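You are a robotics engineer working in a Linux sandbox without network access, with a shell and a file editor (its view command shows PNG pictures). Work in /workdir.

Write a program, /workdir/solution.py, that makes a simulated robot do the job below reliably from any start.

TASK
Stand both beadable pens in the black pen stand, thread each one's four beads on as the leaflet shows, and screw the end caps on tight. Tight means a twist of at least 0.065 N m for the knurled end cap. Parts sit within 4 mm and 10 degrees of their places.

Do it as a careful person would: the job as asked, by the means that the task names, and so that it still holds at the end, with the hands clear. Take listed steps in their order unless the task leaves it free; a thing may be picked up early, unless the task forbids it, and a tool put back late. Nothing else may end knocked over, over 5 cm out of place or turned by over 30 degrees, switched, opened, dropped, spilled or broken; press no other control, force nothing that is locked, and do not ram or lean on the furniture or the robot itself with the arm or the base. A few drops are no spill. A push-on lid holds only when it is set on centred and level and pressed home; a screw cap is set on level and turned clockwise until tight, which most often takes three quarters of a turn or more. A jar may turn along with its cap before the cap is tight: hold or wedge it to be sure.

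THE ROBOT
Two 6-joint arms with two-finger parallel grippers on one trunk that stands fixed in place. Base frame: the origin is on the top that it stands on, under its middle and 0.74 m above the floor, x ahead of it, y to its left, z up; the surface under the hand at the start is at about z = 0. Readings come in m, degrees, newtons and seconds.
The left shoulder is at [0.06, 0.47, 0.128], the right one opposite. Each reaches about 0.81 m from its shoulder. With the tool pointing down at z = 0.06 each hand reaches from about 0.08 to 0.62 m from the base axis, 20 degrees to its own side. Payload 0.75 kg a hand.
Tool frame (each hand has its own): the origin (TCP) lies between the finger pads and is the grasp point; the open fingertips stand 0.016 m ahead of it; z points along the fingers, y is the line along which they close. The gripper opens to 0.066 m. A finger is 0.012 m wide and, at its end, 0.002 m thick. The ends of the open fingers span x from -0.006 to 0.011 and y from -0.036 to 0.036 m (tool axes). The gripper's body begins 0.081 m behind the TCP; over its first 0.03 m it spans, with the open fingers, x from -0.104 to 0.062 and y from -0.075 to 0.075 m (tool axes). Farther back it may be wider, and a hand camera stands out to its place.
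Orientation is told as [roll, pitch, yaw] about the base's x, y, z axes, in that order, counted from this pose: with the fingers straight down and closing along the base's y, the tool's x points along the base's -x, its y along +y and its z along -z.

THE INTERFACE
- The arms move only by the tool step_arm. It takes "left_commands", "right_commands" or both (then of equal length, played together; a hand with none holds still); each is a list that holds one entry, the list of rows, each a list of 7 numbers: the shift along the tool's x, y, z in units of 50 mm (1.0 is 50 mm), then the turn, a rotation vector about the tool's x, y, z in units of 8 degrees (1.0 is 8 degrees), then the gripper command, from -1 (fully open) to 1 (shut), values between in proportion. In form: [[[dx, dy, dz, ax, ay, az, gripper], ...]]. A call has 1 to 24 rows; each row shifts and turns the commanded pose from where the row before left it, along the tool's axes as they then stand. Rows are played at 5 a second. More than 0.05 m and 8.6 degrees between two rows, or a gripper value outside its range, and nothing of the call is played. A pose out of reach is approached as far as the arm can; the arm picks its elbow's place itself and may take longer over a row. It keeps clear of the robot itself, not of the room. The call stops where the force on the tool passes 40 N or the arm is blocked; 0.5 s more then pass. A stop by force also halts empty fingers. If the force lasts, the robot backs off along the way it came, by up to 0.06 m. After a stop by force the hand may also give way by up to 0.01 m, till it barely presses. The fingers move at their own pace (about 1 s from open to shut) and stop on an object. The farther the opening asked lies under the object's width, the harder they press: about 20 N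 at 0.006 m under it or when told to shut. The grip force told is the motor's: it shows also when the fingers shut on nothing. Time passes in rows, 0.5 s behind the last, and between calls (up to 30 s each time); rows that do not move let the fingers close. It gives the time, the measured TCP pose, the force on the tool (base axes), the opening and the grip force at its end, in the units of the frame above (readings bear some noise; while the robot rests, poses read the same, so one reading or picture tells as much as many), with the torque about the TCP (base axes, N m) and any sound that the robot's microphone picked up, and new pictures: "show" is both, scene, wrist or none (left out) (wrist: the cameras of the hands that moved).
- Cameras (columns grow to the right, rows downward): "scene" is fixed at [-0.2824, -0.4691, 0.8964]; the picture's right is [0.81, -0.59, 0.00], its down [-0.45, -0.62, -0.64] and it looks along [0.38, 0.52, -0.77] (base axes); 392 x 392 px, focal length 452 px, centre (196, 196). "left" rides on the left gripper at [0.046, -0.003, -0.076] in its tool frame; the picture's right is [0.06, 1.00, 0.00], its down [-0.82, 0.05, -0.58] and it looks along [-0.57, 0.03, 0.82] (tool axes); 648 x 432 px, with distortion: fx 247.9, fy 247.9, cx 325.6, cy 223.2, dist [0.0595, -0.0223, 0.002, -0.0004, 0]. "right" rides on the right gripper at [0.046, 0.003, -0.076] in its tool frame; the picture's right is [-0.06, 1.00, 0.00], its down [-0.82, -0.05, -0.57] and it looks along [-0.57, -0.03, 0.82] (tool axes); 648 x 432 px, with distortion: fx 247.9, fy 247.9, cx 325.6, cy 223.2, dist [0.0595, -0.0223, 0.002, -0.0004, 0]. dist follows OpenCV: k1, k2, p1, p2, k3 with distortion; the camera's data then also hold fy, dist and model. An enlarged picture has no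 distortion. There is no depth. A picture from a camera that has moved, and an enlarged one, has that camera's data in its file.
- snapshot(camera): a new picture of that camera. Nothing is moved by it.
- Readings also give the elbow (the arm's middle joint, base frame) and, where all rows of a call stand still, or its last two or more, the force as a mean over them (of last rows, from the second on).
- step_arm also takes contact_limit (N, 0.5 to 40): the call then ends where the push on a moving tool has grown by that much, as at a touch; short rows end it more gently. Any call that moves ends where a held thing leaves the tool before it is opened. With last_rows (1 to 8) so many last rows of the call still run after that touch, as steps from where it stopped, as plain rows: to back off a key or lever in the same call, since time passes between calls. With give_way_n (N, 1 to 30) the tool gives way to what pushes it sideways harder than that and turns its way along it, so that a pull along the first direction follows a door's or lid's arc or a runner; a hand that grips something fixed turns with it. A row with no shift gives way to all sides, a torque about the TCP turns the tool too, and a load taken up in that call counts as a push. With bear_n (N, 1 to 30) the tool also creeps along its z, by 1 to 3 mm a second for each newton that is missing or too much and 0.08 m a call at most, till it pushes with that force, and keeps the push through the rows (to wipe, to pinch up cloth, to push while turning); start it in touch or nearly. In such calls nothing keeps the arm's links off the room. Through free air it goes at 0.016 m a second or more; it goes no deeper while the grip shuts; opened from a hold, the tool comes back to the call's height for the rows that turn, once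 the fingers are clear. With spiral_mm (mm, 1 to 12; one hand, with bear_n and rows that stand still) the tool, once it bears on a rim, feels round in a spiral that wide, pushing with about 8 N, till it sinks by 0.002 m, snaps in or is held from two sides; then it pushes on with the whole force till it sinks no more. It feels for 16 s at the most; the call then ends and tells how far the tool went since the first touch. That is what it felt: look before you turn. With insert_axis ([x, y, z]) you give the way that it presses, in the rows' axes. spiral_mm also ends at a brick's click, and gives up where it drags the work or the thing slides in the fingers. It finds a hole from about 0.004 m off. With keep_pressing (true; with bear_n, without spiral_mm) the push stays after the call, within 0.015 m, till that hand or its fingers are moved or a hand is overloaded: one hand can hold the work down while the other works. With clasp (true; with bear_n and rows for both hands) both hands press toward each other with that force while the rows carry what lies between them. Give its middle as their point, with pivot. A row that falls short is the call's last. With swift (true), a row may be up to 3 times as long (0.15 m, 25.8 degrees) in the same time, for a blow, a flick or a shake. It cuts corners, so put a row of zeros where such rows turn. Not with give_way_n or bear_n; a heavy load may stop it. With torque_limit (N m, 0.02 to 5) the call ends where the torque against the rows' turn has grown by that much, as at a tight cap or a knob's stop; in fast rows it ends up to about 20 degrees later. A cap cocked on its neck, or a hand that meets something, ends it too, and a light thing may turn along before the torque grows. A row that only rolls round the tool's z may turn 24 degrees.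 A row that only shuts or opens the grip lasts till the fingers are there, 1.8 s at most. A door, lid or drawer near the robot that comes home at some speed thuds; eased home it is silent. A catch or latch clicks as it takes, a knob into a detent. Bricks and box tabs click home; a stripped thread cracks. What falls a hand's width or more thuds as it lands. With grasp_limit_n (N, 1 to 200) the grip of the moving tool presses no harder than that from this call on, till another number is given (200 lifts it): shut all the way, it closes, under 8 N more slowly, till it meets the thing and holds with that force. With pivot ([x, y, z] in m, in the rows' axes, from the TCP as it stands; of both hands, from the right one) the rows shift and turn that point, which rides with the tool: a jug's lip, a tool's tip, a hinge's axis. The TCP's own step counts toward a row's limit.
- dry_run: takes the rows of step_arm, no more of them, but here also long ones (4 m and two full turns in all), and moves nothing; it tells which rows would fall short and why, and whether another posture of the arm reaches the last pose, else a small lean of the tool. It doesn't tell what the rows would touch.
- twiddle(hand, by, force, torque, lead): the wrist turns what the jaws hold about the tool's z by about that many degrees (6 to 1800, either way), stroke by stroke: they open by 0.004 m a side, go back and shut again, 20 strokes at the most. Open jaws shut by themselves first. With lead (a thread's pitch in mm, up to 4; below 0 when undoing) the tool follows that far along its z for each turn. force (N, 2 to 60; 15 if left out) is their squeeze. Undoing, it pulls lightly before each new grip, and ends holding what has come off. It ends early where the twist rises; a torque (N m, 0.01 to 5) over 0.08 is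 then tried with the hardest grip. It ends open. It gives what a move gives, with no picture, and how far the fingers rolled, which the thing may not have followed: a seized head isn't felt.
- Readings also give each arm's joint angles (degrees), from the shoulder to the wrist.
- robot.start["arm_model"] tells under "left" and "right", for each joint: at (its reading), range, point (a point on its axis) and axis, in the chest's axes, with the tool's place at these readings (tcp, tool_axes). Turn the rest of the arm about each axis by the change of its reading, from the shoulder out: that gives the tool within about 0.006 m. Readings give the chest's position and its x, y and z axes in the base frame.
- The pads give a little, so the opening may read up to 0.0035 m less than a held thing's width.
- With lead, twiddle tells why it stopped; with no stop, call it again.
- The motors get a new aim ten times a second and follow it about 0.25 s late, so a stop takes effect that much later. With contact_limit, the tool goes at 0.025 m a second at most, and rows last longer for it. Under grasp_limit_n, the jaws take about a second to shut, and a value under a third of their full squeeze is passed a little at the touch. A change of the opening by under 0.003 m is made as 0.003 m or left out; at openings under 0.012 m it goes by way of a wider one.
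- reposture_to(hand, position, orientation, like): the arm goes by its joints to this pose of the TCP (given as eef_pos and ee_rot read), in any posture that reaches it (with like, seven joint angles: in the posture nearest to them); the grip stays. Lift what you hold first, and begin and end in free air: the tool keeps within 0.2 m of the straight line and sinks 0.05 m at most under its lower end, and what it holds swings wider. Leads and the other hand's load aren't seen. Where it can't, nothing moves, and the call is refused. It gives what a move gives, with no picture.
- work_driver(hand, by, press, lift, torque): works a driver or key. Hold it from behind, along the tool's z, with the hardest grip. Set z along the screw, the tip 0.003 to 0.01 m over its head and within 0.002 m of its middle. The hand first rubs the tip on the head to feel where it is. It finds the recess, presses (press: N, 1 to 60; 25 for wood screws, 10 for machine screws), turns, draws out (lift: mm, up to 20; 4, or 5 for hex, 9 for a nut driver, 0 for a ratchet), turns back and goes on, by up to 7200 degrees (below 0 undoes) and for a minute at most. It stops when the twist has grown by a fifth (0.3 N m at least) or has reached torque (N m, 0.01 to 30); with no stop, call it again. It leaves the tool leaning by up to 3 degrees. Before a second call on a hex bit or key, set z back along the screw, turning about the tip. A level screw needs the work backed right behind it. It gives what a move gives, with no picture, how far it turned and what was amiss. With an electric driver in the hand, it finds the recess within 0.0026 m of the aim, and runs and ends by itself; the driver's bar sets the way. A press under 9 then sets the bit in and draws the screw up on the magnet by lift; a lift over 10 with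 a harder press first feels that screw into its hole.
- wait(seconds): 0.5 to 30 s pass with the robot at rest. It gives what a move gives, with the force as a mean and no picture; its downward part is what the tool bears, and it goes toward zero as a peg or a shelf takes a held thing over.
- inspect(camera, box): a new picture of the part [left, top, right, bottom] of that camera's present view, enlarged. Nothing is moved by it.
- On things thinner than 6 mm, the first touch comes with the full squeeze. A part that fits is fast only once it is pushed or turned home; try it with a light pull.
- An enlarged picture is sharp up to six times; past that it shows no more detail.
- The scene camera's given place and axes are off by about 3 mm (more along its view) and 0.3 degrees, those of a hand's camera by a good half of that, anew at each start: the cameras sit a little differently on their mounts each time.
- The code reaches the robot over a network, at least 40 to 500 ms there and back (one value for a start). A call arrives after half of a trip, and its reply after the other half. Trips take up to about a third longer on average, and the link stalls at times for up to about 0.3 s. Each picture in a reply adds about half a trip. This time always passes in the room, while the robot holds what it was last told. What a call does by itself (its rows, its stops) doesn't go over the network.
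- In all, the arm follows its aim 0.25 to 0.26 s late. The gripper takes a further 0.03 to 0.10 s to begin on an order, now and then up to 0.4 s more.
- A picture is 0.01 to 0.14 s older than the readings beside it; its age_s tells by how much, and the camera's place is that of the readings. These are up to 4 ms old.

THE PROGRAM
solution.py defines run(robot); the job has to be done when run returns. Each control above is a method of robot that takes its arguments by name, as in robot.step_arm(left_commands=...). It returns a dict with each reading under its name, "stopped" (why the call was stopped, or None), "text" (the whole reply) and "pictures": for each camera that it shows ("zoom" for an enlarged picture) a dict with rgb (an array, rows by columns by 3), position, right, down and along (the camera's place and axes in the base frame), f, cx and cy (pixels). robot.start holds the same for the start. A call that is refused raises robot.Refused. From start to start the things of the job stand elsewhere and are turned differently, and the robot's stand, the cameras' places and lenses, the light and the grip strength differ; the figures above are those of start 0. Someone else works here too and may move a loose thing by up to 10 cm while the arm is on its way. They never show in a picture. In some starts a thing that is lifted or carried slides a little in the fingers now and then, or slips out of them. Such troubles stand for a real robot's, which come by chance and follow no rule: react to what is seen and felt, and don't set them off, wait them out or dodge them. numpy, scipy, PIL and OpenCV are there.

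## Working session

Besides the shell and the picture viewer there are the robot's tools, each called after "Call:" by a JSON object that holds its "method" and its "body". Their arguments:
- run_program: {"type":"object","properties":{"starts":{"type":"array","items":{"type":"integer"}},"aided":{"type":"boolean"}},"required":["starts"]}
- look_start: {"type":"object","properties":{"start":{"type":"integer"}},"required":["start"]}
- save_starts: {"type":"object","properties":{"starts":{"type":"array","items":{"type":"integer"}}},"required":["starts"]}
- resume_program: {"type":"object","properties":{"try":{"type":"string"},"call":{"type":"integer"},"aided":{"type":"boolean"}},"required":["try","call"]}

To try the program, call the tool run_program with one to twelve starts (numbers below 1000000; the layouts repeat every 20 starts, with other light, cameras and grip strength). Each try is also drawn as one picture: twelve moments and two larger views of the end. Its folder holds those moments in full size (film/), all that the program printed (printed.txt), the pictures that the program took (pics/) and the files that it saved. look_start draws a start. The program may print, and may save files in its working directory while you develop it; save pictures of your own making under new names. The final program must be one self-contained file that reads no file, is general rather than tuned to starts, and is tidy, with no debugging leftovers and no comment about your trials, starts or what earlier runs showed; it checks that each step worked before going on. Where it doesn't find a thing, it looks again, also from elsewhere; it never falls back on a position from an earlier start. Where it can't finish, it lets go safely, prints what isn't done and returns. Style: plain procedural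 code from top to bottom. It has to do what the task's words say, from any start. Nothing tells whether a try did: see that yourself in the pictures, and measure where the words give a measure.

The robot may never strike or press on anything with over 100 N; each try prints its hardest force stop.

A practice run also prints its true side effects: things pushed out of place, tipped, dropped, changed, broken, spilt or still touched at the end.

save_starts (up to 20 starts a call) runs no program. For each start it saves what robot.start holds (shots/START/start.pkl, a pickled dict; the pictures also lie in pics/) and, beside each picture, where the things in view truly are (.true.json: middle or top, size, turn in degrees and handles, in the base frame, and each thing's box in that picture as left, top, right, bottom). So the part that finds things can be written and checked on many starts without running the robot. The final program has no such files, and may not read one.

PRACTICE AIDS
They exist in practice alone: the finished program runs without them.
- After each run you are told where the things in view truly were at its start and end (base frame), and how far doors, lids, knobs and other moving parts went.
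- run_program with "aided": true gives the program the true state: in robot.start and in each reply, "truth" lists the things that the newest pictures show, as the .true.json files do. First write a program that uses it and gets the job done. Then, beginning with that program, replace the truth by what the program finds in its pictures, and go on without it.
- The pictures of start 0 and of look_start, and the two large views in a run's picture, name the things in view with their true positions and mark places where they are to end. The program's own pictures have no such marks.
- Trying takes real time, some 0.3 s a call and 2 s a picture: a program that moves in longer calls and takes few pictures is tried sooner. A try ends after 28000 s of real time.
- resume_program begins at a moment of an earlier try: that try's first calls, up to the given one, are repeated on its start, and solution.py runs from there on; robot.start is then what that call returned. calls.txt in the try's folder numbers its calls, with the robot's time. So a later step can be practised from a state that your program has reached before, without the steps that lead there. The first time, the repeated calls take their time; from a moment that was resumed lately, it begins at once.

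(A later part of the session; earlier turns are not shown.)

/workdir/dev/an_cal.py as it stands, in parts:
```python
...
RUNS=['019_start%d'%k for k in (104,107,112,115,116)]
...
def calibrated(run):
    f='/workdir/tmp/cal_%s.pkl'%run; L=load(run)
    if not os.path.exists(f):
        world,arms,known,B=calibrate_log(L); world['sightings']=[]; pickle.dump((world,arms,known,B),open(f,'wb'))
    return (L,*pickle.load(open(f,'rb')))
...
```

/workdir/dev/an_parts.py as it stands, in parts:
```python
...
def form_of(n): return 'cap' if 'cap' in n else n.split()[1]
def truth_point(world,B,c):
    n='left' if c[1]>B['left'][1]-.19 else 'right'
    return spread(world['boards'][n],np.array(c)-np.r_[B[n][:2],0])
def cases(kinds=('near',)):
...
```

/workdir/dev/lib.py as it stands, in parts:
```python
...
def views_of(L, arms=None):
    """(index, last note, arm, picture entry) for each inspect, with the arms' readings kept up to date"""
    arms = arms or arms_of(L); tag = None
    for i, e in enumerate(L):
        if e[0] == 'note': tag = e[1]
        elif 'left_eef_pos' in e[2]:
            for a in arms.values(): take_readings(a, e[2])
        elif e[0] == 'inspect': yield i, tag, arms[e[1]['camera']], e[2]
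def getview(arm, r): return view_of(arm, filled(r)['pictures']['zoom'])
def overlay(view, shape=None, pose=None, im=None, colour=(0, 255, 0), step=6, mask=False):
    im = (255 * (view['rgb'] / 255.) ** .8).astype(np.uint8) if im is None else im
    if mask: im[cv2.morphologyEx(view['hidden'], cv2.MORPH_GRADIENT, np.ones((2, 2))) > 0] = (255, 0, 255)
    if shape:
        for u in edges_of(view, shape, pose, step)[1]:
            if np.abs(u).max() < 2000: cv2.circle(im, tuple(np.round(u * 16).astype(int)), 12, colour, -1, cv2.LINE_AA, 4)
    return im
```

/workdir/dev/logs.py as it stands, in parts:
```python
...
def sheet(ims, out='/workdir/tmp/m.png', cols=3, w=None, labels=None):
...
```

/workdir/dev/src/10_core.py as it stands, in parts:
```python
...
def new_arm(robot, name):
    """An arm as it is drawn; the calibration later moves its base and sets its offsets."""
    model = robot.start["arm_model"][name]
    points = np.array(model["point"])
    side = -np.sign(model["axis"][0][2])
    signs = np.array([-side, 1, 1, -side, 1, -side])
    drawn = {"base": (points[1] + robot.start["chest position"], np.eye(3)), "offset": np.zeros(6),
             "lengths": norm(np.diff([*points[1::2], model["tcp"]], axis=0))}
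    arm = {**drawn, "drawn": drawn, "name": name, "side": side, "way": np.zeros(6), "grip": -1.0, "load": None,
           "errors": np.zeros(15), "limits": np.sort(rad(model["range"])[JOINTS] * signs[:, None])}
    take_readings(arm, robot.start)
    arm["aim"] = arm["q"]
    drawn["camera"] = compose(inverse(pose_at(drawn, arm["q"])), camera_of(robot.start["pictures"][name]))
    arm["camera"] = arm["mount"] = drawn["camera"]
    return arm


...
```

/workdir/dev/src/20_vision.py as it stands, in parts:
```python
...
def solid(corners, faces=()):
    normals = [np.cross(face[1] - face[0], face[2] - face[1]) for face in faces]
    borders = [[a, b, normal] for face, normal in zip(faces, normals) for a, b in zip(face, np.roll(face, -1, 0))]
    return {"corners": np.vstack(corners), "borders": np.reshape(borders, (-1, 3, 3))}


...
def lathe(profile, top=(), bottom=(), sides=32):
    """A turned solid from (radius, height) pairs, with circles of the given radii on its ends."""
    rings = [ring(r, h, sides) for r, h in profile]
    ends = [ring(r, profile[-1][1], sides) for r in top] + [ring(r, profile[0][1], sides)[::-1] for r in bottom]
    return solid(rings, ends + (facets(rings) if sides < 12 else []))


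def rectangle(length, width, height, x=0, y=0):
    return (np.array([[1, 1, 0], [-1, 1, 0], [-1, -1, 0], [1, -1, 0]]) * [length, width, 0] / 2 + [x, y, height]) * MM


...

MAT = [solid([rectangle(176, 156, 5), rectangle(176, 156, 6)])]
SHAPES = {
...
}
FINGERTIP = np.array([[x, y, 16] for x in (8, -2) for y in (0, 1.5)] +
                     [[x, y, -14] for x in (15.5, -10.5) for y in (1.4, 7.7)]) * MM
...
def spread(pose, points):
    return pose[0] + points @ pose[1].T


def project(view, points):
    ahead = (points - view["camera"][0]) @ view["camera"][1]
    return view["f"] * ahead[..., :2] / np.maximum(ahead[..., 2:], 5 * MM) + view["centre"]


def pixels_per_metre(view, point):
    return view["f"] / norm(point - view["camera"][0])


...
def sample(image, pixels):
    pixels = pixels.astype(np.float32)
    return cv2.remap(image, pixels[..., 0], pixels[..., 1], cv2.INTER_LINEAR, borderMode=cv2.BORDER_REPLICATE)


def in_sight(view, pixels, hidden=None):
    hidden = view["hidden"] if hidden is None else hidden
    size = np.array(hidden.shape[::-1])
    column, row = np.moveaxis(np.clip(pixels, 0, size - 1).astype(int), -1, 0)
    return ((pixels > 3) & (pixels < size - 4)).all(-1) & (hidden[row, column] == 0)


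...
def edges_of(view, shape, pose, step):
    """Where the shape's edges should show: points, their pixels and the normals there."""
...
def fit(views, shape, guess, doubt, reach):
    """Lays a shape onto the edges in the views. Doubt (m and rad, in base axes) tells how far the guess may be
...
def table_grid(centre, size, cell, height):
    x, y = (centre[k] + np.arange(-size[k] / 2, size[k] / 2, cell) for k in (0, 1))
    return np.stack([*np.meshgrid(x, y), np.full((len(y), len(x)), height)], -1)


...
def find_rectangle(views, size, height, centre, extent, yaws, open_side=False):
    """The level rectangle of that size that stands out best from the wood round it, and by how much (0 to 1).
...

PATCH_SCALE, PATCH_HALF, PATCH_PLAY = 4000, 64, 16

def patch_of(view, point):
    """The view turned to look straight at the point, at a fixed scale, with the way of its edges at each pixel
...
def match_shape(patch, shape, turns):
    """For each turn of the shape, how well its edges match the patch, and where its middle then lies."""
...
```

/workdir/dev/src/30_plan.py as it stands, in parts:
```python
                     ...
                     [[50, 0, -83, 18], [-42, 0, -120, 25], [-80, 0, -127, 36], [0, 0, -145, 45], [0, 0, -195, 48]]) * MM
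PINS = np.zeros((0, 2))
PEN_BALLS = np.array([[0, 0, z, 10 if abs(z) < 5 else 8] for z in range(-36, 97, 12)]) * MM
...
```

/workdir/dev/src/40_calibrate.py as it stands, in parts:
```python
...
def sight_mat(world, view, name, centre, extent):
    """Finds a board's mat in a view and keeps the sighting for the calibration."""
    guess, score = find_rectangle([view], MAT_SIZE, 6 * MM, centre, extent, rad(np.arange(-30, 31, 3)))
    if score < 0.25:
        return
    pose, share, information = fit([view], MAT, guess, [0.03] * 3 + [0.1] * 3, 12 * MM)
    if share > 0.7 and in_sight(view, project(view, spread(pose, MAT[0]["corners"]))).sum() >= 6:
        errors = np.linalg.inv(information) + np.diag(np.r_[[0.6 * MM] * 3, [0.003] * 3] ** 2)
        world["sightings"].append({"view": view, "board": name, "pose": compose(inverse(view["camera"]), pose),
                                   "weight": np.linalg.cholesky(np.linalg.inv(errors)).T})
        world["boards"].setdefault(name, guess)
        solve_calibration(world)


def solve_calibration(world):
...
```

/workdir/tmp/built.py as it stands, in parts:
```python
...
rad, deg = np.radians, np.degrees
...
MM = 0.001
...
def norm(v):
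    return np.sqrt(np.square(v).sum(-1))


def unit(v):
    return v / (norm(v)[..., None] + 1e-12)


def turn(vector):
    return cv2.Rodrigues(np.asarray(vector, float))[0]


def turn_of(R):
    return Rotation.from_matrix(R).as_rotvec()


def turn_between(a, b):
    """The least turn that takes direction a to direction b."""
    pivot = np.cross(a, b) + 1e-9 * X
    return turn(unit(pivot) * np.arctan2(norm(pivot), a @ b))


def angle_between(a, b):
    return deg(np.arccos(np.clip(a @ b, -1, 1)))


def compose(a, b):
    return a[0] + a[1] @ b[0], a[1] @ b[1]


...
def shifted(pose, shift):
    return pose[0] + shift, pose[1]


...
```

```bash
cd /workdir/dev; rm -f ../tmp/cal_*.pkl; python - <<'E'
s=open('src/20_vision.py').read()
a=s.index('MAT = [solid'); b=s.index('FINGERTIP =')
s=s[:a]+'''MAT = [solid([rectangle(175.4, 155.4, 5), rectangle(175.4, 155.4, 6)])]
SHAPES = {
    "round": [lathe([(9 * np.cos(a), 9 * np.sin(a)) for a in np.linspace(-1.095, 1.095, 13)], (4.5, 3.45), (4.5, 3.45))],
    "faceted": [lathe([(5.45, -7), (9, -2.95), (9, 2.95), (5.45, 7)], (3.4,), (3.4,), 8)],
    "spacer": [lathe([(6.5, -4), (7.5, -2.9), (7.5, 2.9), (6.5, 4)], (6.5, 3.45), (6.5, 3.45))],
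    "cap": [lathe([(6.5, -7), (7, -6.4), (7, 6.4), (6.5, 7)], (6.5,), (6.5, 2.8))],
}
'''+s[b:]
open('src/20_vision.py','w').write(s)
E
python an_cal.py | grep rms | cut -c1-60; cat > an_depth.py <<'E'
from an_parts import *
out={}
for run,key,t,c,vs in cases():
    if t['tilt'] not in(0,180): continue
    f=form_of(key); sh=SHAPES[f]; turns=[turn(Z*rad(a)) for a in (range(0,45,5) if f=='faceted' else [0])]
    for v in vs[-1:]:
        sc,pl=match_shape(patch_of(v,c),sh,turns); k=sc.argmax()
        pose,share,info=fit([v],sh,(pl[k],turns[k]),[3*MM]*3+[.002,.002,.1],.6*MM)
        out.setdefault(f,[]).append(np.r_[(pose[0]-c)*1000,share])
for f,o in out.items(): print(f,len(o),np.mean(o,0),np.std(o,0))
E
python an_depth.py
cat > an_pins.py <<'E'
from an_cal import *
L,world,arms,known,B=calibrated(RUNS[0]); ims=[]
for n in ('left','right'):
    st=[]
    g=table_grid([0,0],[.2,.18],.0004,.0075)
    for i,tag,arm,r in views_of(L,arms):
        if tag[0]=='cal' and arm['name']==n:
            v=getview(arm,r); u=project(v,spread(world['boards'][n],g)); ok=in_sight(v,u)
            if ok.mean()>.8 and norm(project(v,world['boards'][n][0])-[324,216])<60: st.append(np.where(ok[...,None],sample(v['rgb'],u),np.nan))
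    m=np.nanmedian(st,0); ims.append(m); gr=np.nan_to_num(m.mean(-1)).astype(np.float32); d=cv2.GaussianBlur(gr,(0,0),2)-cv2.GaussianBlur(gr,(0,0),8)
    pk=(d==cv2.dilate(d,np.ones((25,25))))&(d>8)&(np.abs(g[...,0])<.08)&(np.abs(g[...,1])<.07); print(n,len(st),(g[pk][:,:2]*1000).round(1).tolist())
sheet([np.nan_to_num(i) for i in ims],cols=2)
E
python an_pins.py 2>/dev/null
```

```text
019_start104 25 rms [0.68 0.61 0.62] [0.28 0.26 0.16] [(arra
019_start107 25 rms [0.72 1.14 0.66] [0.29 0.23 0.06] [(arra
019_start112 26 rms [0.54 0.92 0.58] [0.37 0.21 0.14] [(arra
019_start115 26 rms [1.06 1.11 1.08] [0.37 0.27 0.19] [(arra
019_start116 24 rms [0.49 0.91 0.74] [0.35 0.32 0.09] [(arra
spacer 6 [-0.05  0.54  0.96  0.89] [0.54 0.6  0.7  0.05]
round 16 [ 0.3  -0.22  0.5   0.92] [0.83 1.07 0.37 0.06]
faceted 8 [0.4  0.61 0.86 0.87] [0.83 1.01 0.5  0.06]
cap 6 [-0.28 -0.77 -0.04  0.68] [0.83 0.81 0.99 0.16]
left 9 [[45.6, -68.4], [61.2, -66.8], [79.6, -64.4], [70.4, -61.6], [-8.8, -50.8], [-1.2, -42.8], [-9.6, -32.0], [49.6, -20.4], [74.4, 9.2]]
right 9 [[57.2, -59.2], [57.2, 48.0], [66.0, 50.0]]
```

```bash
cd /workdir/dev; sed -i 's/175.4, 155.4/175.2, 155.2/g' src/20_vision.py; rm -f ../tmp/cal_*.pkl; cat > an_pins.py <<'E'
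from an_cal import *
ims=[]
for run in RUNS[:3]:
  L,world,arms,known,B=calibrated(run)
  for n in ('left','right'):
    best=None
    g=table_grid([0,0],[.2,.18],.0005,.0095)
    for i,tag,arm,r in views_of(L,arms):
        if tag[0]=='cal' and arm['name']==n:
            v=getview(arm,r); u=project(v,spread(world['boards'][n],g)); ok=in_sight(v,u)
            s=unit(v['camera'][0]-world['boards'][n][0])[2]+ok.mean()
            if best is None or s>best[0]: best=s,sample(v['rgb'],u)
    m=best[1]; ims.append(m); gr=m.mean(-1).astype(np.float32); d=cv2.GaussianBlur(gr,(0,0),1.5)-cv2.dilate(cv2.medianBlur(gr.astype(np.uint8),15),np.ones((9,9)))
    pk=(d==cv2.dilate(d,np.ones((25,25))))&(d>15)&(np.abs(g[...,0])<.08)&(np.abs(g[...,1])<.07); print(n,(g[pk][:,:2]*1000).round(1).tolist())
sheet(ims,cols=3)
E
python an_pins.py
```

```text
left [[-60.5, -52.0], [-4.5, -41.0], [-10.5, -26.0], [56.5, -0.5], [-60.5, 0.0], [47.0, 7.0], [61.5, 13.0], [-10.5, 26.0], [47.5, 33.0], [-60.5, 52.0]]
right [[51.0, -63.5], [51.5, -55.0], [-60.5, -51.0], [1.0, -39.0], [-10.5, -25.0], [-60.5, 1.0], [57.0, 7.0], [-10.5, 27.0], [62.0, 43.0], [55.5, 48.0], [-60.5, 53.0]]
left [[-60.0, -51.0], [-10.0, -25.0], [-78.0, -10.5], [62.0, -2.0], [-60.0, 1.0], [-10.0, 27.0], [-60.0, 53.0], [-64.0, 66.0]]
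right [[-60.0, -51.5], [-10.0, -25.5], [64.0, -0.5], [-60.5, 0.0], [-10.0, 26.5], [-60.0, 52.5]]
left [[79.5, -64.0], [-61.0, -51.5], [51.0, -38.5], [-11.0, -25.5], [79.0, -25.5], [54.5, -5.5], [-61.0, 0.5], [62.5, 2.5], [-10.5, 26.5], [13.5, 33.5], [-61.0, 52.5]]
right [[-60.0, -51.5], [-10.0, -25.5], [62.5, -1.5], [-60.0, 0.5], [-32.5, 1.0], [54.5, 5.5], [-34.0, 9.0], [-10.0, 26.5], [78.5, 26.5], [77.5, 44.5], [-24.5, 52.0], [-60.0, 52.5]]
```

```bash
cd /workdir/dev; python - <<'E'
s=open('src/30_plan.py').read()
s=s.replace('PINS = np.zeros((0, 2))','PINS = [(-60, -52), (-60, 0), (-60, 52), (-10, -26), (-10, 26)]')
open('src/30_plan.py','w').write(s)
s=open('src/20_vision.py').read()
a=s.index('PATCH_SCALE, PATCH_HALF')
s=s[:a]+'''PATCH_SCALE, PATCH_HALF, PATCH_PLAY = 3000, 48, 11
AXES = np.array([[np.sin(tilt) * np.cos(way), np.sin(tilt) * np.sin(way), np.cos(tilt)] for tilt in rad(np.arange(0, 181, 6))
                 for way in np.linspace(0, 2 * np.pi, int(60 * np.sin(tilt)) + 1, endpoint=False)])


def patch_of(view, point):
    """The view turned to look straight at the point, at a fixed scale, with the way of its edges at each pixel
    as a complex number of twice their normal's angle."""
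    p, R = view["camera"]
    patch = {"camera": (p, turn_between(R[:, 2], unit(point - p)) @ R), "f": PATCH_SCALE * norm(point - p), "centre": PATCH_HALF}
    steps = (np.arange(2 * PATCH_HALF + 1) - PATCH_HALF) / PATCH_SCALE
    pixels = project(view, point + np.stack(np.meshgrid(steps, steps), -1) @ patch["camera"][1][:, :2].T)
    blur = max(0.5, 0.5 * pixels_per_metre(view, point) / PATCH_SCALE)
    patch["rgb"] = sample(cv2.GaussianBlur(view["rgb"].astype(np.float32), (0, 0), blur), pixels)
    patch["seen"] = in_sight(view, pixels)
    down, right = np.gradient(20 * np.sqrt(patch["rgb"] + 10), axis=(0, 1))
    energy = cv2.GaussianBlur((down ** 2 + right ** 2).mean(-1), (0, 0), 1.2)
    ways = ((right + 1j * down) ** 2).mean(-1) / (energy + 4.0) * patch["seen"]
    patch["ways"] = cv2.GaussianBlur(ways.real, (0, 0), 0.6) + 1j * cv2.GaussianBlur(ways.imag, (0, 0), 0.6)
    return patch


def match_shape(patch, form, axes):
    """For each axis, how well the form's edges match the patch, and the pose in which they do."""
    p, R = patch["camera"]
    middle = p + R[:, 2] * patch["f"] / PATCH_SCALE
    windows = np.lib.stride_tricks.sliding_window_view(patch["ways"], (2 * PATCH_PLAY + 1,) * 2)
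    slants, ways = np.round(deg(np.arccos(axes @ R[:, 2])) / 4) * 4, np.arctan2(axes @ R[:, 1], axes @ R[:, 0])
    scores, poses = np.full(len(axes), -np.inf), [None] * len(axes)
    for slant in np.unique(slants):
        for spin in (0, 11, 22.5, 34) if form == "faceted" else (0,):
            turned = turn(Y * rad(slant)) @ turn(Z * rad(spin))
            _, pixels, normals = edges_of(patch, SHAPES[form], (middle, R @ turned), 3)
            places, normals = (pixels - PATCH_HALF) @ [1, 1j], (normals @ [1, -1j]) ** 2
            for k in np.flatnonzero(slants == slant):
                at = places * np.exp(1j * ways[k]) + (PATCH_HALF - PATCH_PLAY + 0.5) * (1 + 1j)
                row, column = at.imag.astype(int), at.real.astype(int)
                match = ((normals * np.exp(-2j * ways[k])).astype(np.complex64) @ windows[row, column].reshape(len(at), -1)).real
                down, right = divmod(match.argmax(), 2 * PATCH_PLAY + 1)
                score = match.max() - 0.15 * patch["seen"][row + down, column + right].sum()
                if score > scores[k]:
                    shift = np.array([right - PATCH_PLAY, down - PATCH_PLAY, 0]) / PATCH_SCALE
                    scores[k], poses[k] = score, (middle + R @ shift, R @ turn(Z * ways[k]) @ turned)
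    return scores, poses
'''
open('src/20_vision.py','w').write(s)
E
cat > an_axis.py <<'E'
from an_parts import *
import time
ims=[];labs=[]; t0=time.time()
for run,key,t,c,vs in cases(('far','near')):
    f=form_of(key); A=AXES if f=='cap' else AXES[AXES[:,2]>-.01]; tot=0; s=''; tt=t['tilt'] if f=='cap' else min(t['tilt'],180-t['tilt'])
    for v in vs:
        pa=patch_of(v,c)
        if pa['seen'].mean()<.5: continue
        sc,po=match_shape(pa,f,A); k=sc.argmax(); tot=tot+sc
        far=(A@A[k] if f=='cap' else np.abs(A@A[k]))<np.cos(rad(25)); tl=angle_between(A[k],Z)
        s+=f' | {sc[k]:4.0f} m{sc[k]-sc[far].max():3.0f} t{tl:3.0f}'
        if abs(tl-tt)>13:
            pa2=dict(pa,rgb=cv2.resize(pa['rgb'],None,fx=2,fy=2,interpolation=cv2.INTER_CUBIC).clip(0,255),f=pa['f']*2,centre=PATCH_HALF*2+.5); ims.append(overlay(pa2,SHAPES[f],po[k],step=8)); labs.append(f'{run} {key[:8]} {tt} {tl:.0f}')
    k=tot.argmax(); far=(A@A[k] if f=='cap' else np.abs(A@A[k]))<np.cos(rad(25)); tl=angle_between(A[k],Z)
    print(run,f'{key[:9]:9s} t{tt:3d} => {tl:3.0f} m{tot[k]-tot[far].max():4.0f}',s,'<<<' if abs(tl-tt)>8 else '')
print(time.time()-t0); sheet(ims,cols=6,labels=labs)
E
python an_axis.py
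```

```text
104 purple ro t  0 =>   0 m  83  |  102 m 33 t  0 |  107 m 28 t  0 |   82 m 12 t  0 
104 white fac t  0 =>   0 m 155  |  126 m 49 t  6 |  147 m 84 t  0 
104 silver sp t  0 =>   0 m  85  |   89 m 19 t  0 |   81 m 25 t  0 |   70 m 16 t  0 
104 green rou t  0 =>   0 m  73  |  121 m 52 t  0 |   92 m 18 t  0 
104 knurled e t 90 =>  90 m  35  |   43 m  0 t 72 |   66 m 20 t 90 |   58 m 10 t 90 
104 gold spac t  0 =>   0 m  41  |  112 m 24 t  6 |   65 m 17 t  0 
104 red round t  0 =>   0 m  94  |   63 m 10 t  0 |  128 m 54 t  0 |   99 m 21 t  0 
104 blue roun t  0 =>   0 m 115  |  107 m 32 t  0 |  121 m 46 t  0 |  105 m 28 t  0 
104 yellow fa t  0 =>   0 m 214  |  154 m 73 t  0 |  151 m 73 t  0 |  135 m 59 t  0 
104 knurled e t 88 =>  96 m   1  |   56 m  6 t 90 |   48 m  1 t 90 <<<
107 purple ro t 71 =>  72 m  37  |   97 m 22 t 72 |   71 m  5 t 72 |   66 m  1 t 72 
107 white fac t  0 =>   0 m 229  |  153 m 73 t  6 |  131 m 48 t  6 |  157 m 81 t  0 
107 silver sp t  0 =>   0 m 125  |   86 m 33 t  0 |  100 m 12 t  6 |  106 m 35 t  0 
107 green rou t 48 =>  48 m  14  |   69 m  4 t 48 |   63 m  8 t 42 
107 knurled e t  0 =>   0 m   9  |   73 m  0 t 30 |   73 m  6 t  6 
107 gold spac t 31 =>  30 m  74  |   79 m 15 t 30 |   78 m 15 t 30 |   77 m 30 t 30 
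107 red round t  0 =>   0 m  79  |   96 m 25 t  0 |  108 m 29 t  0 |   89 m 18 t  0 
107 blue roun t  0 =>   0 m  74  |  119 m 50 t  0 |   88 m 21 t  0 
107 yellow fa t  0 =>   0 m 202  |  122 m 49 t  6 |  155 m 80 t  6 |  189 m107 t  0 
107 knurled e t  0 =>   6 m   9  |   73 m  5 t  0 |   86 m  2 t 18 
112 purple ro t  0 =>   0 m  66  |  110 m 40 t  0 |   95 m 22 t  0 
112 white fac t 51 =>  48 m 142  |  159 m 80 t 48 |  125 m 54 t 54 
112 silver sp t  0 =>   0 m  34  |   88 m 22 t  6 |   59 m 13 t  0 
112 green rou t  0 =>   0 m  80  |  102 m 28 t  0 |  109 m 36 t  0 |   88 m  9 t  0 
112 knurled e t 90 =>  90 m   7  |   61 m  7 t 72 |   60 m  8 t102 |   62 m  2 t 90 
112 gold spac t 41 =>  42 m  66  |   75 m 20 t 42 |   72 m 15 t 42 |   75 m 21 t 42 
112 red round t  0 =>   0 m 114  |  132 m 57 t  0 |  128 m 52 t  0 
112 blue roun t  0 =>   0 m  68  |  119 m 46 t  0 |   89 m 20 t  0 
112 yellow fa t  0 =>   0 m 137  |  161 m 74 t  0 |  139 m 56 t  6 
112 knurled e t  0 =>   0 m   2  |   86 m  1 t  6 |   65 m  1 t  0 
115 purple ro t  0 =>   0 m  63  |  111 m 38 t  0 |   88 m 19 t  0 
115 white fac t  0 =>   6 m  95  |  133 m 51 t  0 |   81 m 26 t 12 |  101 m 39 t  6 
115 silver sp t 38 =>  36 m  37  |   66 m 17 t 36 |   68 m 13 t 24 |   78 m 21 t 42 
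115 green rou t  0 =>   0 m  58  |  105 m 36 t  0 |   82 m 20 t  0 
115 knurled e t 90 =>  96 m   5  |   49 m  4 t 84 |   59 m  4 t 96 |   55 m  3 t 96 
115 gold spac t 50 =>  48 m  61  |   37 m  3 t 42 |   57 m 14 t 48 |   59 m 19 t 48 
115 red round t  0 =>   0 m  98  |   96 m 25 t  0 |  108 m 29 t  0 |  112 m 37 t  0 
115 blue roun t  0 =>   0 m  87  |   92 m 22 t  0 |  117 m 42 t  0 |   89 m 16 t  0 
115 yellow fa t  0 =>   0 m 191  |   84 m 31 t  0 |  157 m 77 t  0 |  150 m 67 t  6 
115 knurled e t  0 =>   6 m  20  |   72 m  4 t  6 |   82 m  8 t  6 |   80 m 10 t 24 
116 purple ro t  0 =>   0 m 106  |   81 m 23 t  0 |  119 m 51 t  0 |   91 m 23 t  0 
116 white fac t  0 =>   0 m  67  |  149 m 67 t  0 
116 silver sp t  0 =>   0 m  67  |   87 m 17 t  6 |   76 m 14 t  0 |   61 m  6 t  0 
116 knurled e t  0 =>   0 m   5  |   75 m  2 t  0 |   84 m  0 t  0 |   58 m  8 t  6 
116 red round t 48 =>  48 m   6  |   68 m  3 t 48 |   73 m  0 t 54 |   68 m  2 t 36 
116 blue roun t  0 =>   0 m  98  |   90 m 21 t  0 |  104 m 25 t  0 |  116 m 43 t  0 
116 yellow fa t 90 =>  90 m 366  |  186 m109 t 90 |  182 m105 t 90 |  197 m115 t 90 
116 knurled e t  0 =>   0 m  15  |   78 m  2 t  0 |   85 m  5 t  6 |   66 m  3 t  6 
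116 gold spac t  0 =>   0 m  92  |   93 m 20 t  6 |  102 m 25 t  6 |   82 m 27 t  0 
41.63422632217407
```

```bash
cd /workdir/dev; python - <<'E'
s=open('src/20_vision.py').read()
s=s.replace('for tilt in rad(np.arange(0, 181, 6))','for tilt in rad(np.arange(0, 91, 6))').replace('(6.5,), (6.5, 2.8))]','(6.5,), (6.5,))]')
open('src/20_vision.py','w').write(s)
s=open('src/40_calibrate.py').read()
s=s.replace('''        world["boards"].setdefault(name, guess)
''','''        world["boards"].setdefault(name, guess)
        mat = project(view, spread(pose, table_grid([0, 0], (0.14, 0.12), 5 * MM, 6 * MM)))
        view["arm"]["greys"].append(np.median(sample(view["rgb"], mat)[in_sight(view, mat)], 0))
''')
open('src/40_calibrate.py','w').write(s)
s=open('src/10_core.py').read()
s=s.replace('"errors": np.zeros(15), "limits"','"errors": np.zeros(15), "greys": [], "limits"')
open('src/10_core.py','w').write(s)
E
rm ../tmp/cal_*; cat > an_col.py <<'E'
from an_parts import *
out={}
for run,key,t,c,vs in cases(('far','near')):
    f=form_of(key)
    for v in vs:
        pa=patch_of(v,c)
        if pa['seen'].mean()<.8: continue
        name='cap' if f=='cap' else key.split()[0]
        forms=[f] if f=='round' else ['faceted','spacer','cap','round']
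        res={g:match_shape(pa,g,AXES[::1]) for g in forms}; sc,po=res[f]; u=project(pa,po[sc.argmax()][0])
        yy,xx=np.indices(pa['seen'].shape); d=np.hypot(xx-u[0],yy-u[1])<6*3
        g=np.median(v['arm']['greys'],0); rgb=pa['rgb'][d]/g*g.mean(); m=np.median(rgb/rgb.sum(1)[:,None],0)
        out.setdefault(name,[]).append(np.r_[m,[res[g][0].max() for g in forms]])
for n,o in out.items():
    o=np.array(o); print(n,len(o),'chroma',o[:,:3].mean(0),o[:,:3].min(0),o[:,:3].max(0))
    if o.shape[1]>4: print('   ',' '.join('/'.join('%d'%x for x in r[3:]) for r in o))
for run in RUNS: print([np.median(a['greys'],0) for a in calibrated(run)[2].values()])
E
time python an_col.py
```

```text
purple 13 chroma [0.36 0.2  0.44] [0.35 0.17 0.42] [0.37 0.21 0.48]
white 11 chroma [0.34 0.34 0.32] [0.32 0.34 0.3 ] [0.36 0.34 0.34]
    126/49/46/77 146/31/41/62 153/45/43/74 131/45/42/60 156/39/45/67 158/37/39/59 125/27/34/62 132/51/42/68 80/24/29/54 100/33/39/58 149/35/36/57
silver 14 chroma [0.35 0.34 0.31] [0.33 0.33 0.29] [0.37 0.34 0.34]
    45/88/57/36 49/81/58/35 59/70/51/36 45/86/55/36 45/100/61/42 50/105/79/40 52/87/54/39 44/59/47/30 50/66/43/38 48/68/55/39 47/78/57/32 40/87/59/34 45/75/55/37 58/60/55/42
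green 9 chroma [0.24 0.5  0.26] [0.2  0.47 0.25] [0.27 0.53 0.27]
cap 26 chroma [0.34 0.34 0.32] [0.31 0.33 0.29] [0.37 0.34 0.36]
    49/46/43/33 47/44/61/32 49/51/52/46 44/49/51/41 54/48/47/30 56/58/73/36 48/55/73/37 58/52/73/42 61/67/85/45 54/51/53/40 41/51/51/28 44/42/62/38 66/71/85/51 39/50/65/32 48/54/44/31 47/47/54/29 57/46/54/42 50/52/71/34 57/57/82/32 55/50/80/39 52/59/74/34 53/61/84/35 27/40/58/24 56/66/78/39 51/62/84/43 48/48/66/32
gold 14 chroma [0.5  0.36 0.13] [0.36 0.35 0.06] [0.58 0.37 0.27]
    60/112/79/44 53/64/51/31 57/79/64/36 52/77/59/34 47/77/56/41 50/74/50/32 49/71/53/32 61/74/52/31 39/37/24/20 60/56/50/33 50/58/46/28 53/92/58/41 52/101/64/42 48/82/55/44
red 12 chroma [0.64 0.18 0.18] [0.57 0.14 0.15] [0.7  0.22 0.21]
blue 13 chroma [0.18 0.27 0.55] [0.14 0.27 0.52] [0.2  0.28 0.59]
yellow 13 chroma [0.5  0.41 0.09] [0.39 0.38 0.03] [0.54 0.43 0.21]
    154/52/44/73 151/50/44/64 135/37/37/68 121/44/42/76 155/42/40/61 188/45/45/66 161/48/47/68 139/33/38/54 157/49/47/73 150/37/49/60 186/38/47/62 182/37/45/59 196/41/51/54
[array([79. , 75. , 70.5]), array([65.5, 56.5, 51.5])]
[array([77.5, 73.5, 68. ]), array([69., 67., 62.])]
[array([80., 79., 74.]), array([78., 75., 69.])]
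[array([91. , 83. , 77.5]), array([106.,  99., 100.])]
[array([70., 68., 66.]), array([52.5, 52.5, 50.5])]
real	1m41.625s
user	3m7.530s
sys	0m0.695s
```

```bash
cd /workdir/dev; python - <<'E'
s=open('src/20_vision.py').read()
s=s.replace('''FINGERTIP = np''','''STAND = [solid([rectangle(56, 140, 0), rectangle(56, 140, 48)],
               [rectangle(56, 140, 48), rectangle(11.4, 11.4, 48, 0, 40), rectangle(11.4, 11.4, 48, 0, -40)])]
LEAFLET = [solid([rectangle(0, 420, 0), rectangle(0, 420, 265, 96.5)])]
FINGERTIP = np''')
open('src/20_vision.py','w').write(s)
E
cat > an_big.py <<'E'
from an_parts import *
ims=[]
for run in RUNS:
    L,world,arms,known,B=calibrated(run); V={'first':[],'cal':[],'survey':[]}
    for i,tag,arm,r in views_of(L,arms):
        if tag[0] in V: V[tag[0]].append(getview(arm,r))
    mid=(world['boards']['left'][0]+world['boards']['right'][0])/2; yaw0=deg(turn_of(world['boards']['left'][1])[2])
    for name,vs in (('first',V['first']),('all',V['first']+V['cal'][:14])):
        t0=time.time()
        g,sc=find_rectangle(vs,(.056,.14),.048,mid,(.3,.16),rad(np.arange(-45,46,3)))
        p,sh,_=fit(vs,STAND,g,[.01,.01,.001,.003,.003,.1],8*MM); t=known['black pen stand']
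        s=f"{run[-3:]} {name:5s} stand {sc:.2f} {(g[0]-truth_point(world,B,t['centre']))[:2]*1000} fit {sh:.2f} {(p[0]-truth_point(world,B,t['centre']))[:2]*1000} {deg(turn_of(p[1])[2])-yaw0-t['yaw']-90:.1f}"
        if name=='first': ims.append(overlay(vs[0],STAND,p,step=3))
        g,sc=find_rectangle(vs,(.06,.42),0,mid+[.2,0,0],(.2,.2),rad(np.arange(-24,25,2)),True); g=shifted(g,g[1]@[-.03,0,0])
        p,sh,_=fit(vs,LEAFLET,g,[.01,.02,.001,.003,.003,.05],12*MM); t=known['beaded pens leaflet']
        c=truth_point(world,B,t['centre'])-turn(Z*rad(t['yaw']+90))[:,0]*.0965
        print(s,f"| leaflet {sc:.2f} {(g[0]-c)[:2]*1000} fit {sh:.2f} {(p[0]-c)[:2]*1000} {deg(turn_of(p[1])[2])-yaw0-t['yaw']-90:.1f}",round(time.time()-t0,1))
        if name=='first': overlay(vs[0],LEAFLET,p,im=ims[-1],step=3); ims.append(overlay(vs[1],LEAFLET,p,step=3))
sheet(ims[:6],cols=2)
E
python an_big.py
```

```text
104 first stand 0.52 [ -0.43 -19.8 ] fit 0.55 [  2.89 -19.93] -0.2 | leaflet 0.27 [ 5. 29.] fit 0.35 [ 5.21 27.08] 3.1 0.3
104 all   stand 0.82 [-0.43  0.2 ] fit 0.70 [0.25 0.16] -0.1 | leaflet 0.25 [4.71 1.07] fit 0.73 [0.07 1.93] 0.2 0.8
107 first stand 0.66 [-0.91  2.61] fit 0.97 [-0.48  1.  ] 0.1 | leaflet 0.42 [ 3.84 -0.34] fit 0.70 [ 2.42 -0.13] 0.3 0.2
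107 all   stand 0.84 [-0.91  2.61] fit 0.72 [-0.34  1.77] -0.3 | leaflet 0.38 [ 3.84 -2.34] fit 0.63 [ 2.3  -1.21] 0.2 0.7
112 first stand 0.68 [-0.41  3.4 ] fit 0.97 [-0.42  1.43] -0.5 | leaflet 0.43 [4.55 3.07] fit 0.56 [ 1.66 -1.4 ] -0.2 0.2
112 all   stand 0.78 [-0.41  1.4 ] fit 0.69 [-0.35  0.47] 0.1 | leaflet 0.38 [2.55 1.07] fit 0.61 [ 0.73 -0.67] -0.2 0.7
115 first stand 0.51 [-1.14  2.23] fit 0.95 [ 0.13 -0.54] -0.3 | leaflet 0.37 [3.72 0.78] fit 0.73 [ 3.14 -1.83] -0.9 0.2
115 all   stand 0.80 [-1.14  0.23] fit 0.52 [ 0.35 -0.35] 0.8 | leaflet 0.39 [3.72 0.78] fit 0.61 [ 3.45 -1.56] 0.4 0.8
116 first stand 0.68 [ 0.64 -3.19] fit 0.89 [ 0.4  -0.87] 0.1 | leaflet 0.48 [  0.16 -10.89] fit 0.60 [ -1.97 -12.02] -0.3 0.3
116 all   stand 0.74 [-1.36 -3.19] fit 0.57 [-0.31 -0.66] -0.0 | leaflet 0.47 [  0.16 -10.89] fit 0.69 [ 1.4 -0.9] -0.6 0.7
```

```bash
cd /workdir/dev; python - <<'E'
s=open('src/20_vision.py').read()
s=s.replace('''    "cap": [lathe''','''    "pen": [lathe([(9.5, 0), (9.5, 3)], (9.5,)), lathe([(5.5, 3), (5.5, 33)], (5.5,)), lathe([(1.5, 33), (1.5, 96)], (1.5,))],
    "cap": [lathe''')
open('src/20_vision.py','w').write(s)
E
cat > an_pen.py <<'E'
from an_parts import *
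ims=[]
for run in RUNS[:3]:
    L,world,arms,known,B=calibrated(run)
    for n in ('left','right'):
        g=compose(world['boards'][n],(np.array([.058,0,.05]),np.eye(3))); best=[]
        for i,tag,arm,r in views_of(L,arms):
            if tag[0] in('cal','survey','near'):
                v=getview(arm,r); u=project(v,spread(g,np.array([[0,0,0],[0,0,.1]])))
                if in_sight(v,u).all(): best.append((norm(u[0]-u[1]),v))
        v=max(best,key=lambda b:b[0])[1]
        p,sh,_=fit([v],SHAPES['pen'],g,[2*MM,2*MM,1*MM,.02,.02,.001],3*MM); print(run,n,(p[0]-g[0])*1000,deg(turn_of(p[1]@g[1].T)),sh)
        u=project(v,spread(p,np.array([[0,0,-.015],[0,0,.104]]))); d=u[1]-u[0]; k=640/norm(d); a=unit(d); M=k*np.array([[-a[1],a[0]],[-a[0],-a[1]]]); M=np.c_[M,np.array([105,320])-M@u.mean(0)]
        im=cv2.warpAffine(v['rgb'],M,(210,640),flags=cv2.INTER_CUBIC)
        for e in edges_of(v,SHAPES['pen'],p,3)[1]: cv2.circle(im,tuple(np.round((M@np.r_[e,1])*16).astype(int)),12,(0,255,0),-1,cv2.LINE_AA,4)
        ims.append(im)
sheet(ims,cols=6)
E
python an_pen.py; ls ../runs/015_start1/pics | head -80 | tr '\n' ' '
```

```text
019_start104 left [-0.6   0.65  0.26] [ 0.13  0.1  -0.  ] 0.84
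019_start104 right [-0.28  0.35  0.03] [0.12 0.23 0.  ] 0.8472222222222222
019_start107 left [-0.29 -0.62 -0.05] [ 0.01  0.43 -0.  ] 0.651685393258427
019_start107 right [-0.55 -0.17  0.1 ] [0.06 0.52 0.  ] 0.782608695652174
019_start112 left [0.03 1.07 0.3 ] [ 0.22 -0.22 -0.  ] 0.72
019_start112 right [ 0.92 -0.7   0.15] [ 0.03 -0.24 -0.  ] 0.725
000_left.json 000_left.png 000_right.json 000_right.png 000_scene.json 000_scene.png 002_left.json 002_left.png 011_left.json 011_left.png 012_zoom.json 012_zoom.png 017_left.json 017_left.png 019_left.json 019_left.png 031_left.json 031_left.png 032_left.json 032_left.png 037_left.json 037_left.png 038_zoom.json 038_zoom.png 046_left.json 046_left.png 047_zoom.json 047_zoom.png 052_left.json 052_left.png 053_left.json 053_left.png 058_left.json 058_left.png 059_zoom.json 059_zoom.png 067_left.json 067_left.png 068_zoom.json 068_zoom.png 073_left.json 073_left.png 075_left.json 075_left.png 083_left.json 083_left.png 084_left.json 084_left.png 085_zoom.json 085_zoom.png 088_left.json 088_left.png 089_zoom.json 089_zoom.png 090_left.json 090_left.png 092_left.json 092_left.png 095_left.json 095_left.png 096_zoom.json 096_zoom.png 097_left.json 097_left.png 098_left.json 098_left.png 103_left.json 103_left.png 104_zoom.json 104_zoom.png 112_left.json 112_left.png 113_zoom.json 113_zoom.png 118_left.json 118_left.png 119_left.json 119_left.png 124_left.json 124_left.png 
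```

View /workdir/tmp/m.png

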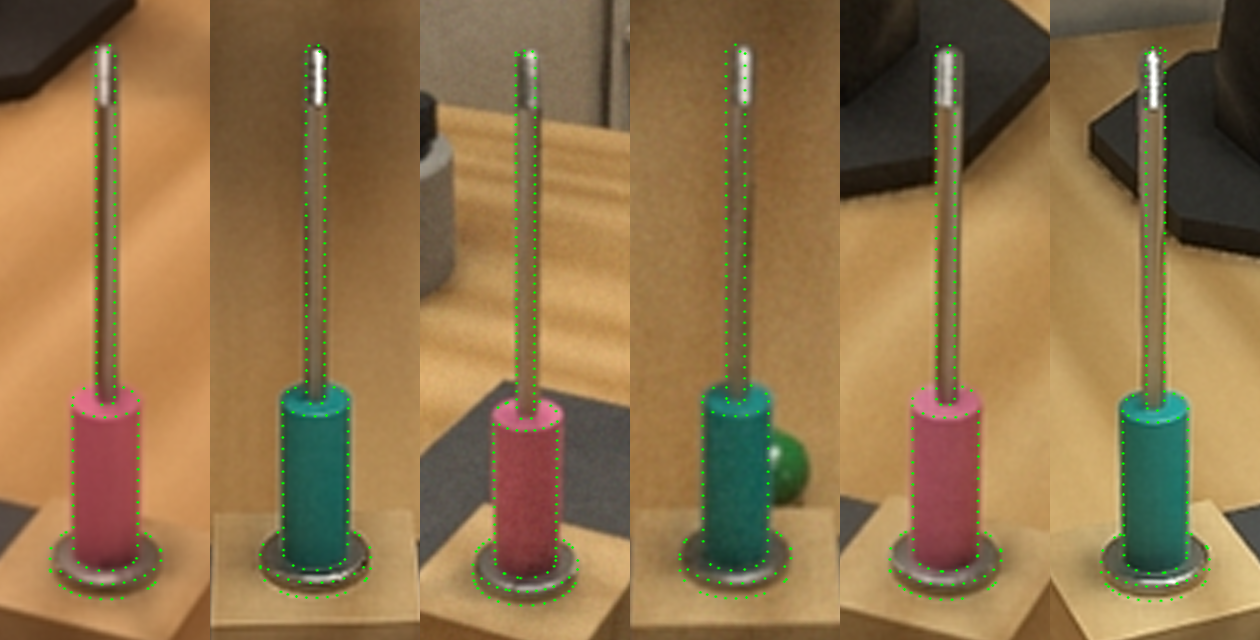

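```bash
cd /workdir/dev; python - <<'E'
from logs import *
fs=sorted(glob.glob('/workdir/runs/015_start1/pics/*zoom.png'))
sheet([cv2.imread(f)[...,::-1] for f in fs[:12]],out='/workdir/tmp/m2.png',cols=3,w=432,labels=[f[-12:] for f in fs])
E
```

```text
(no output)
```

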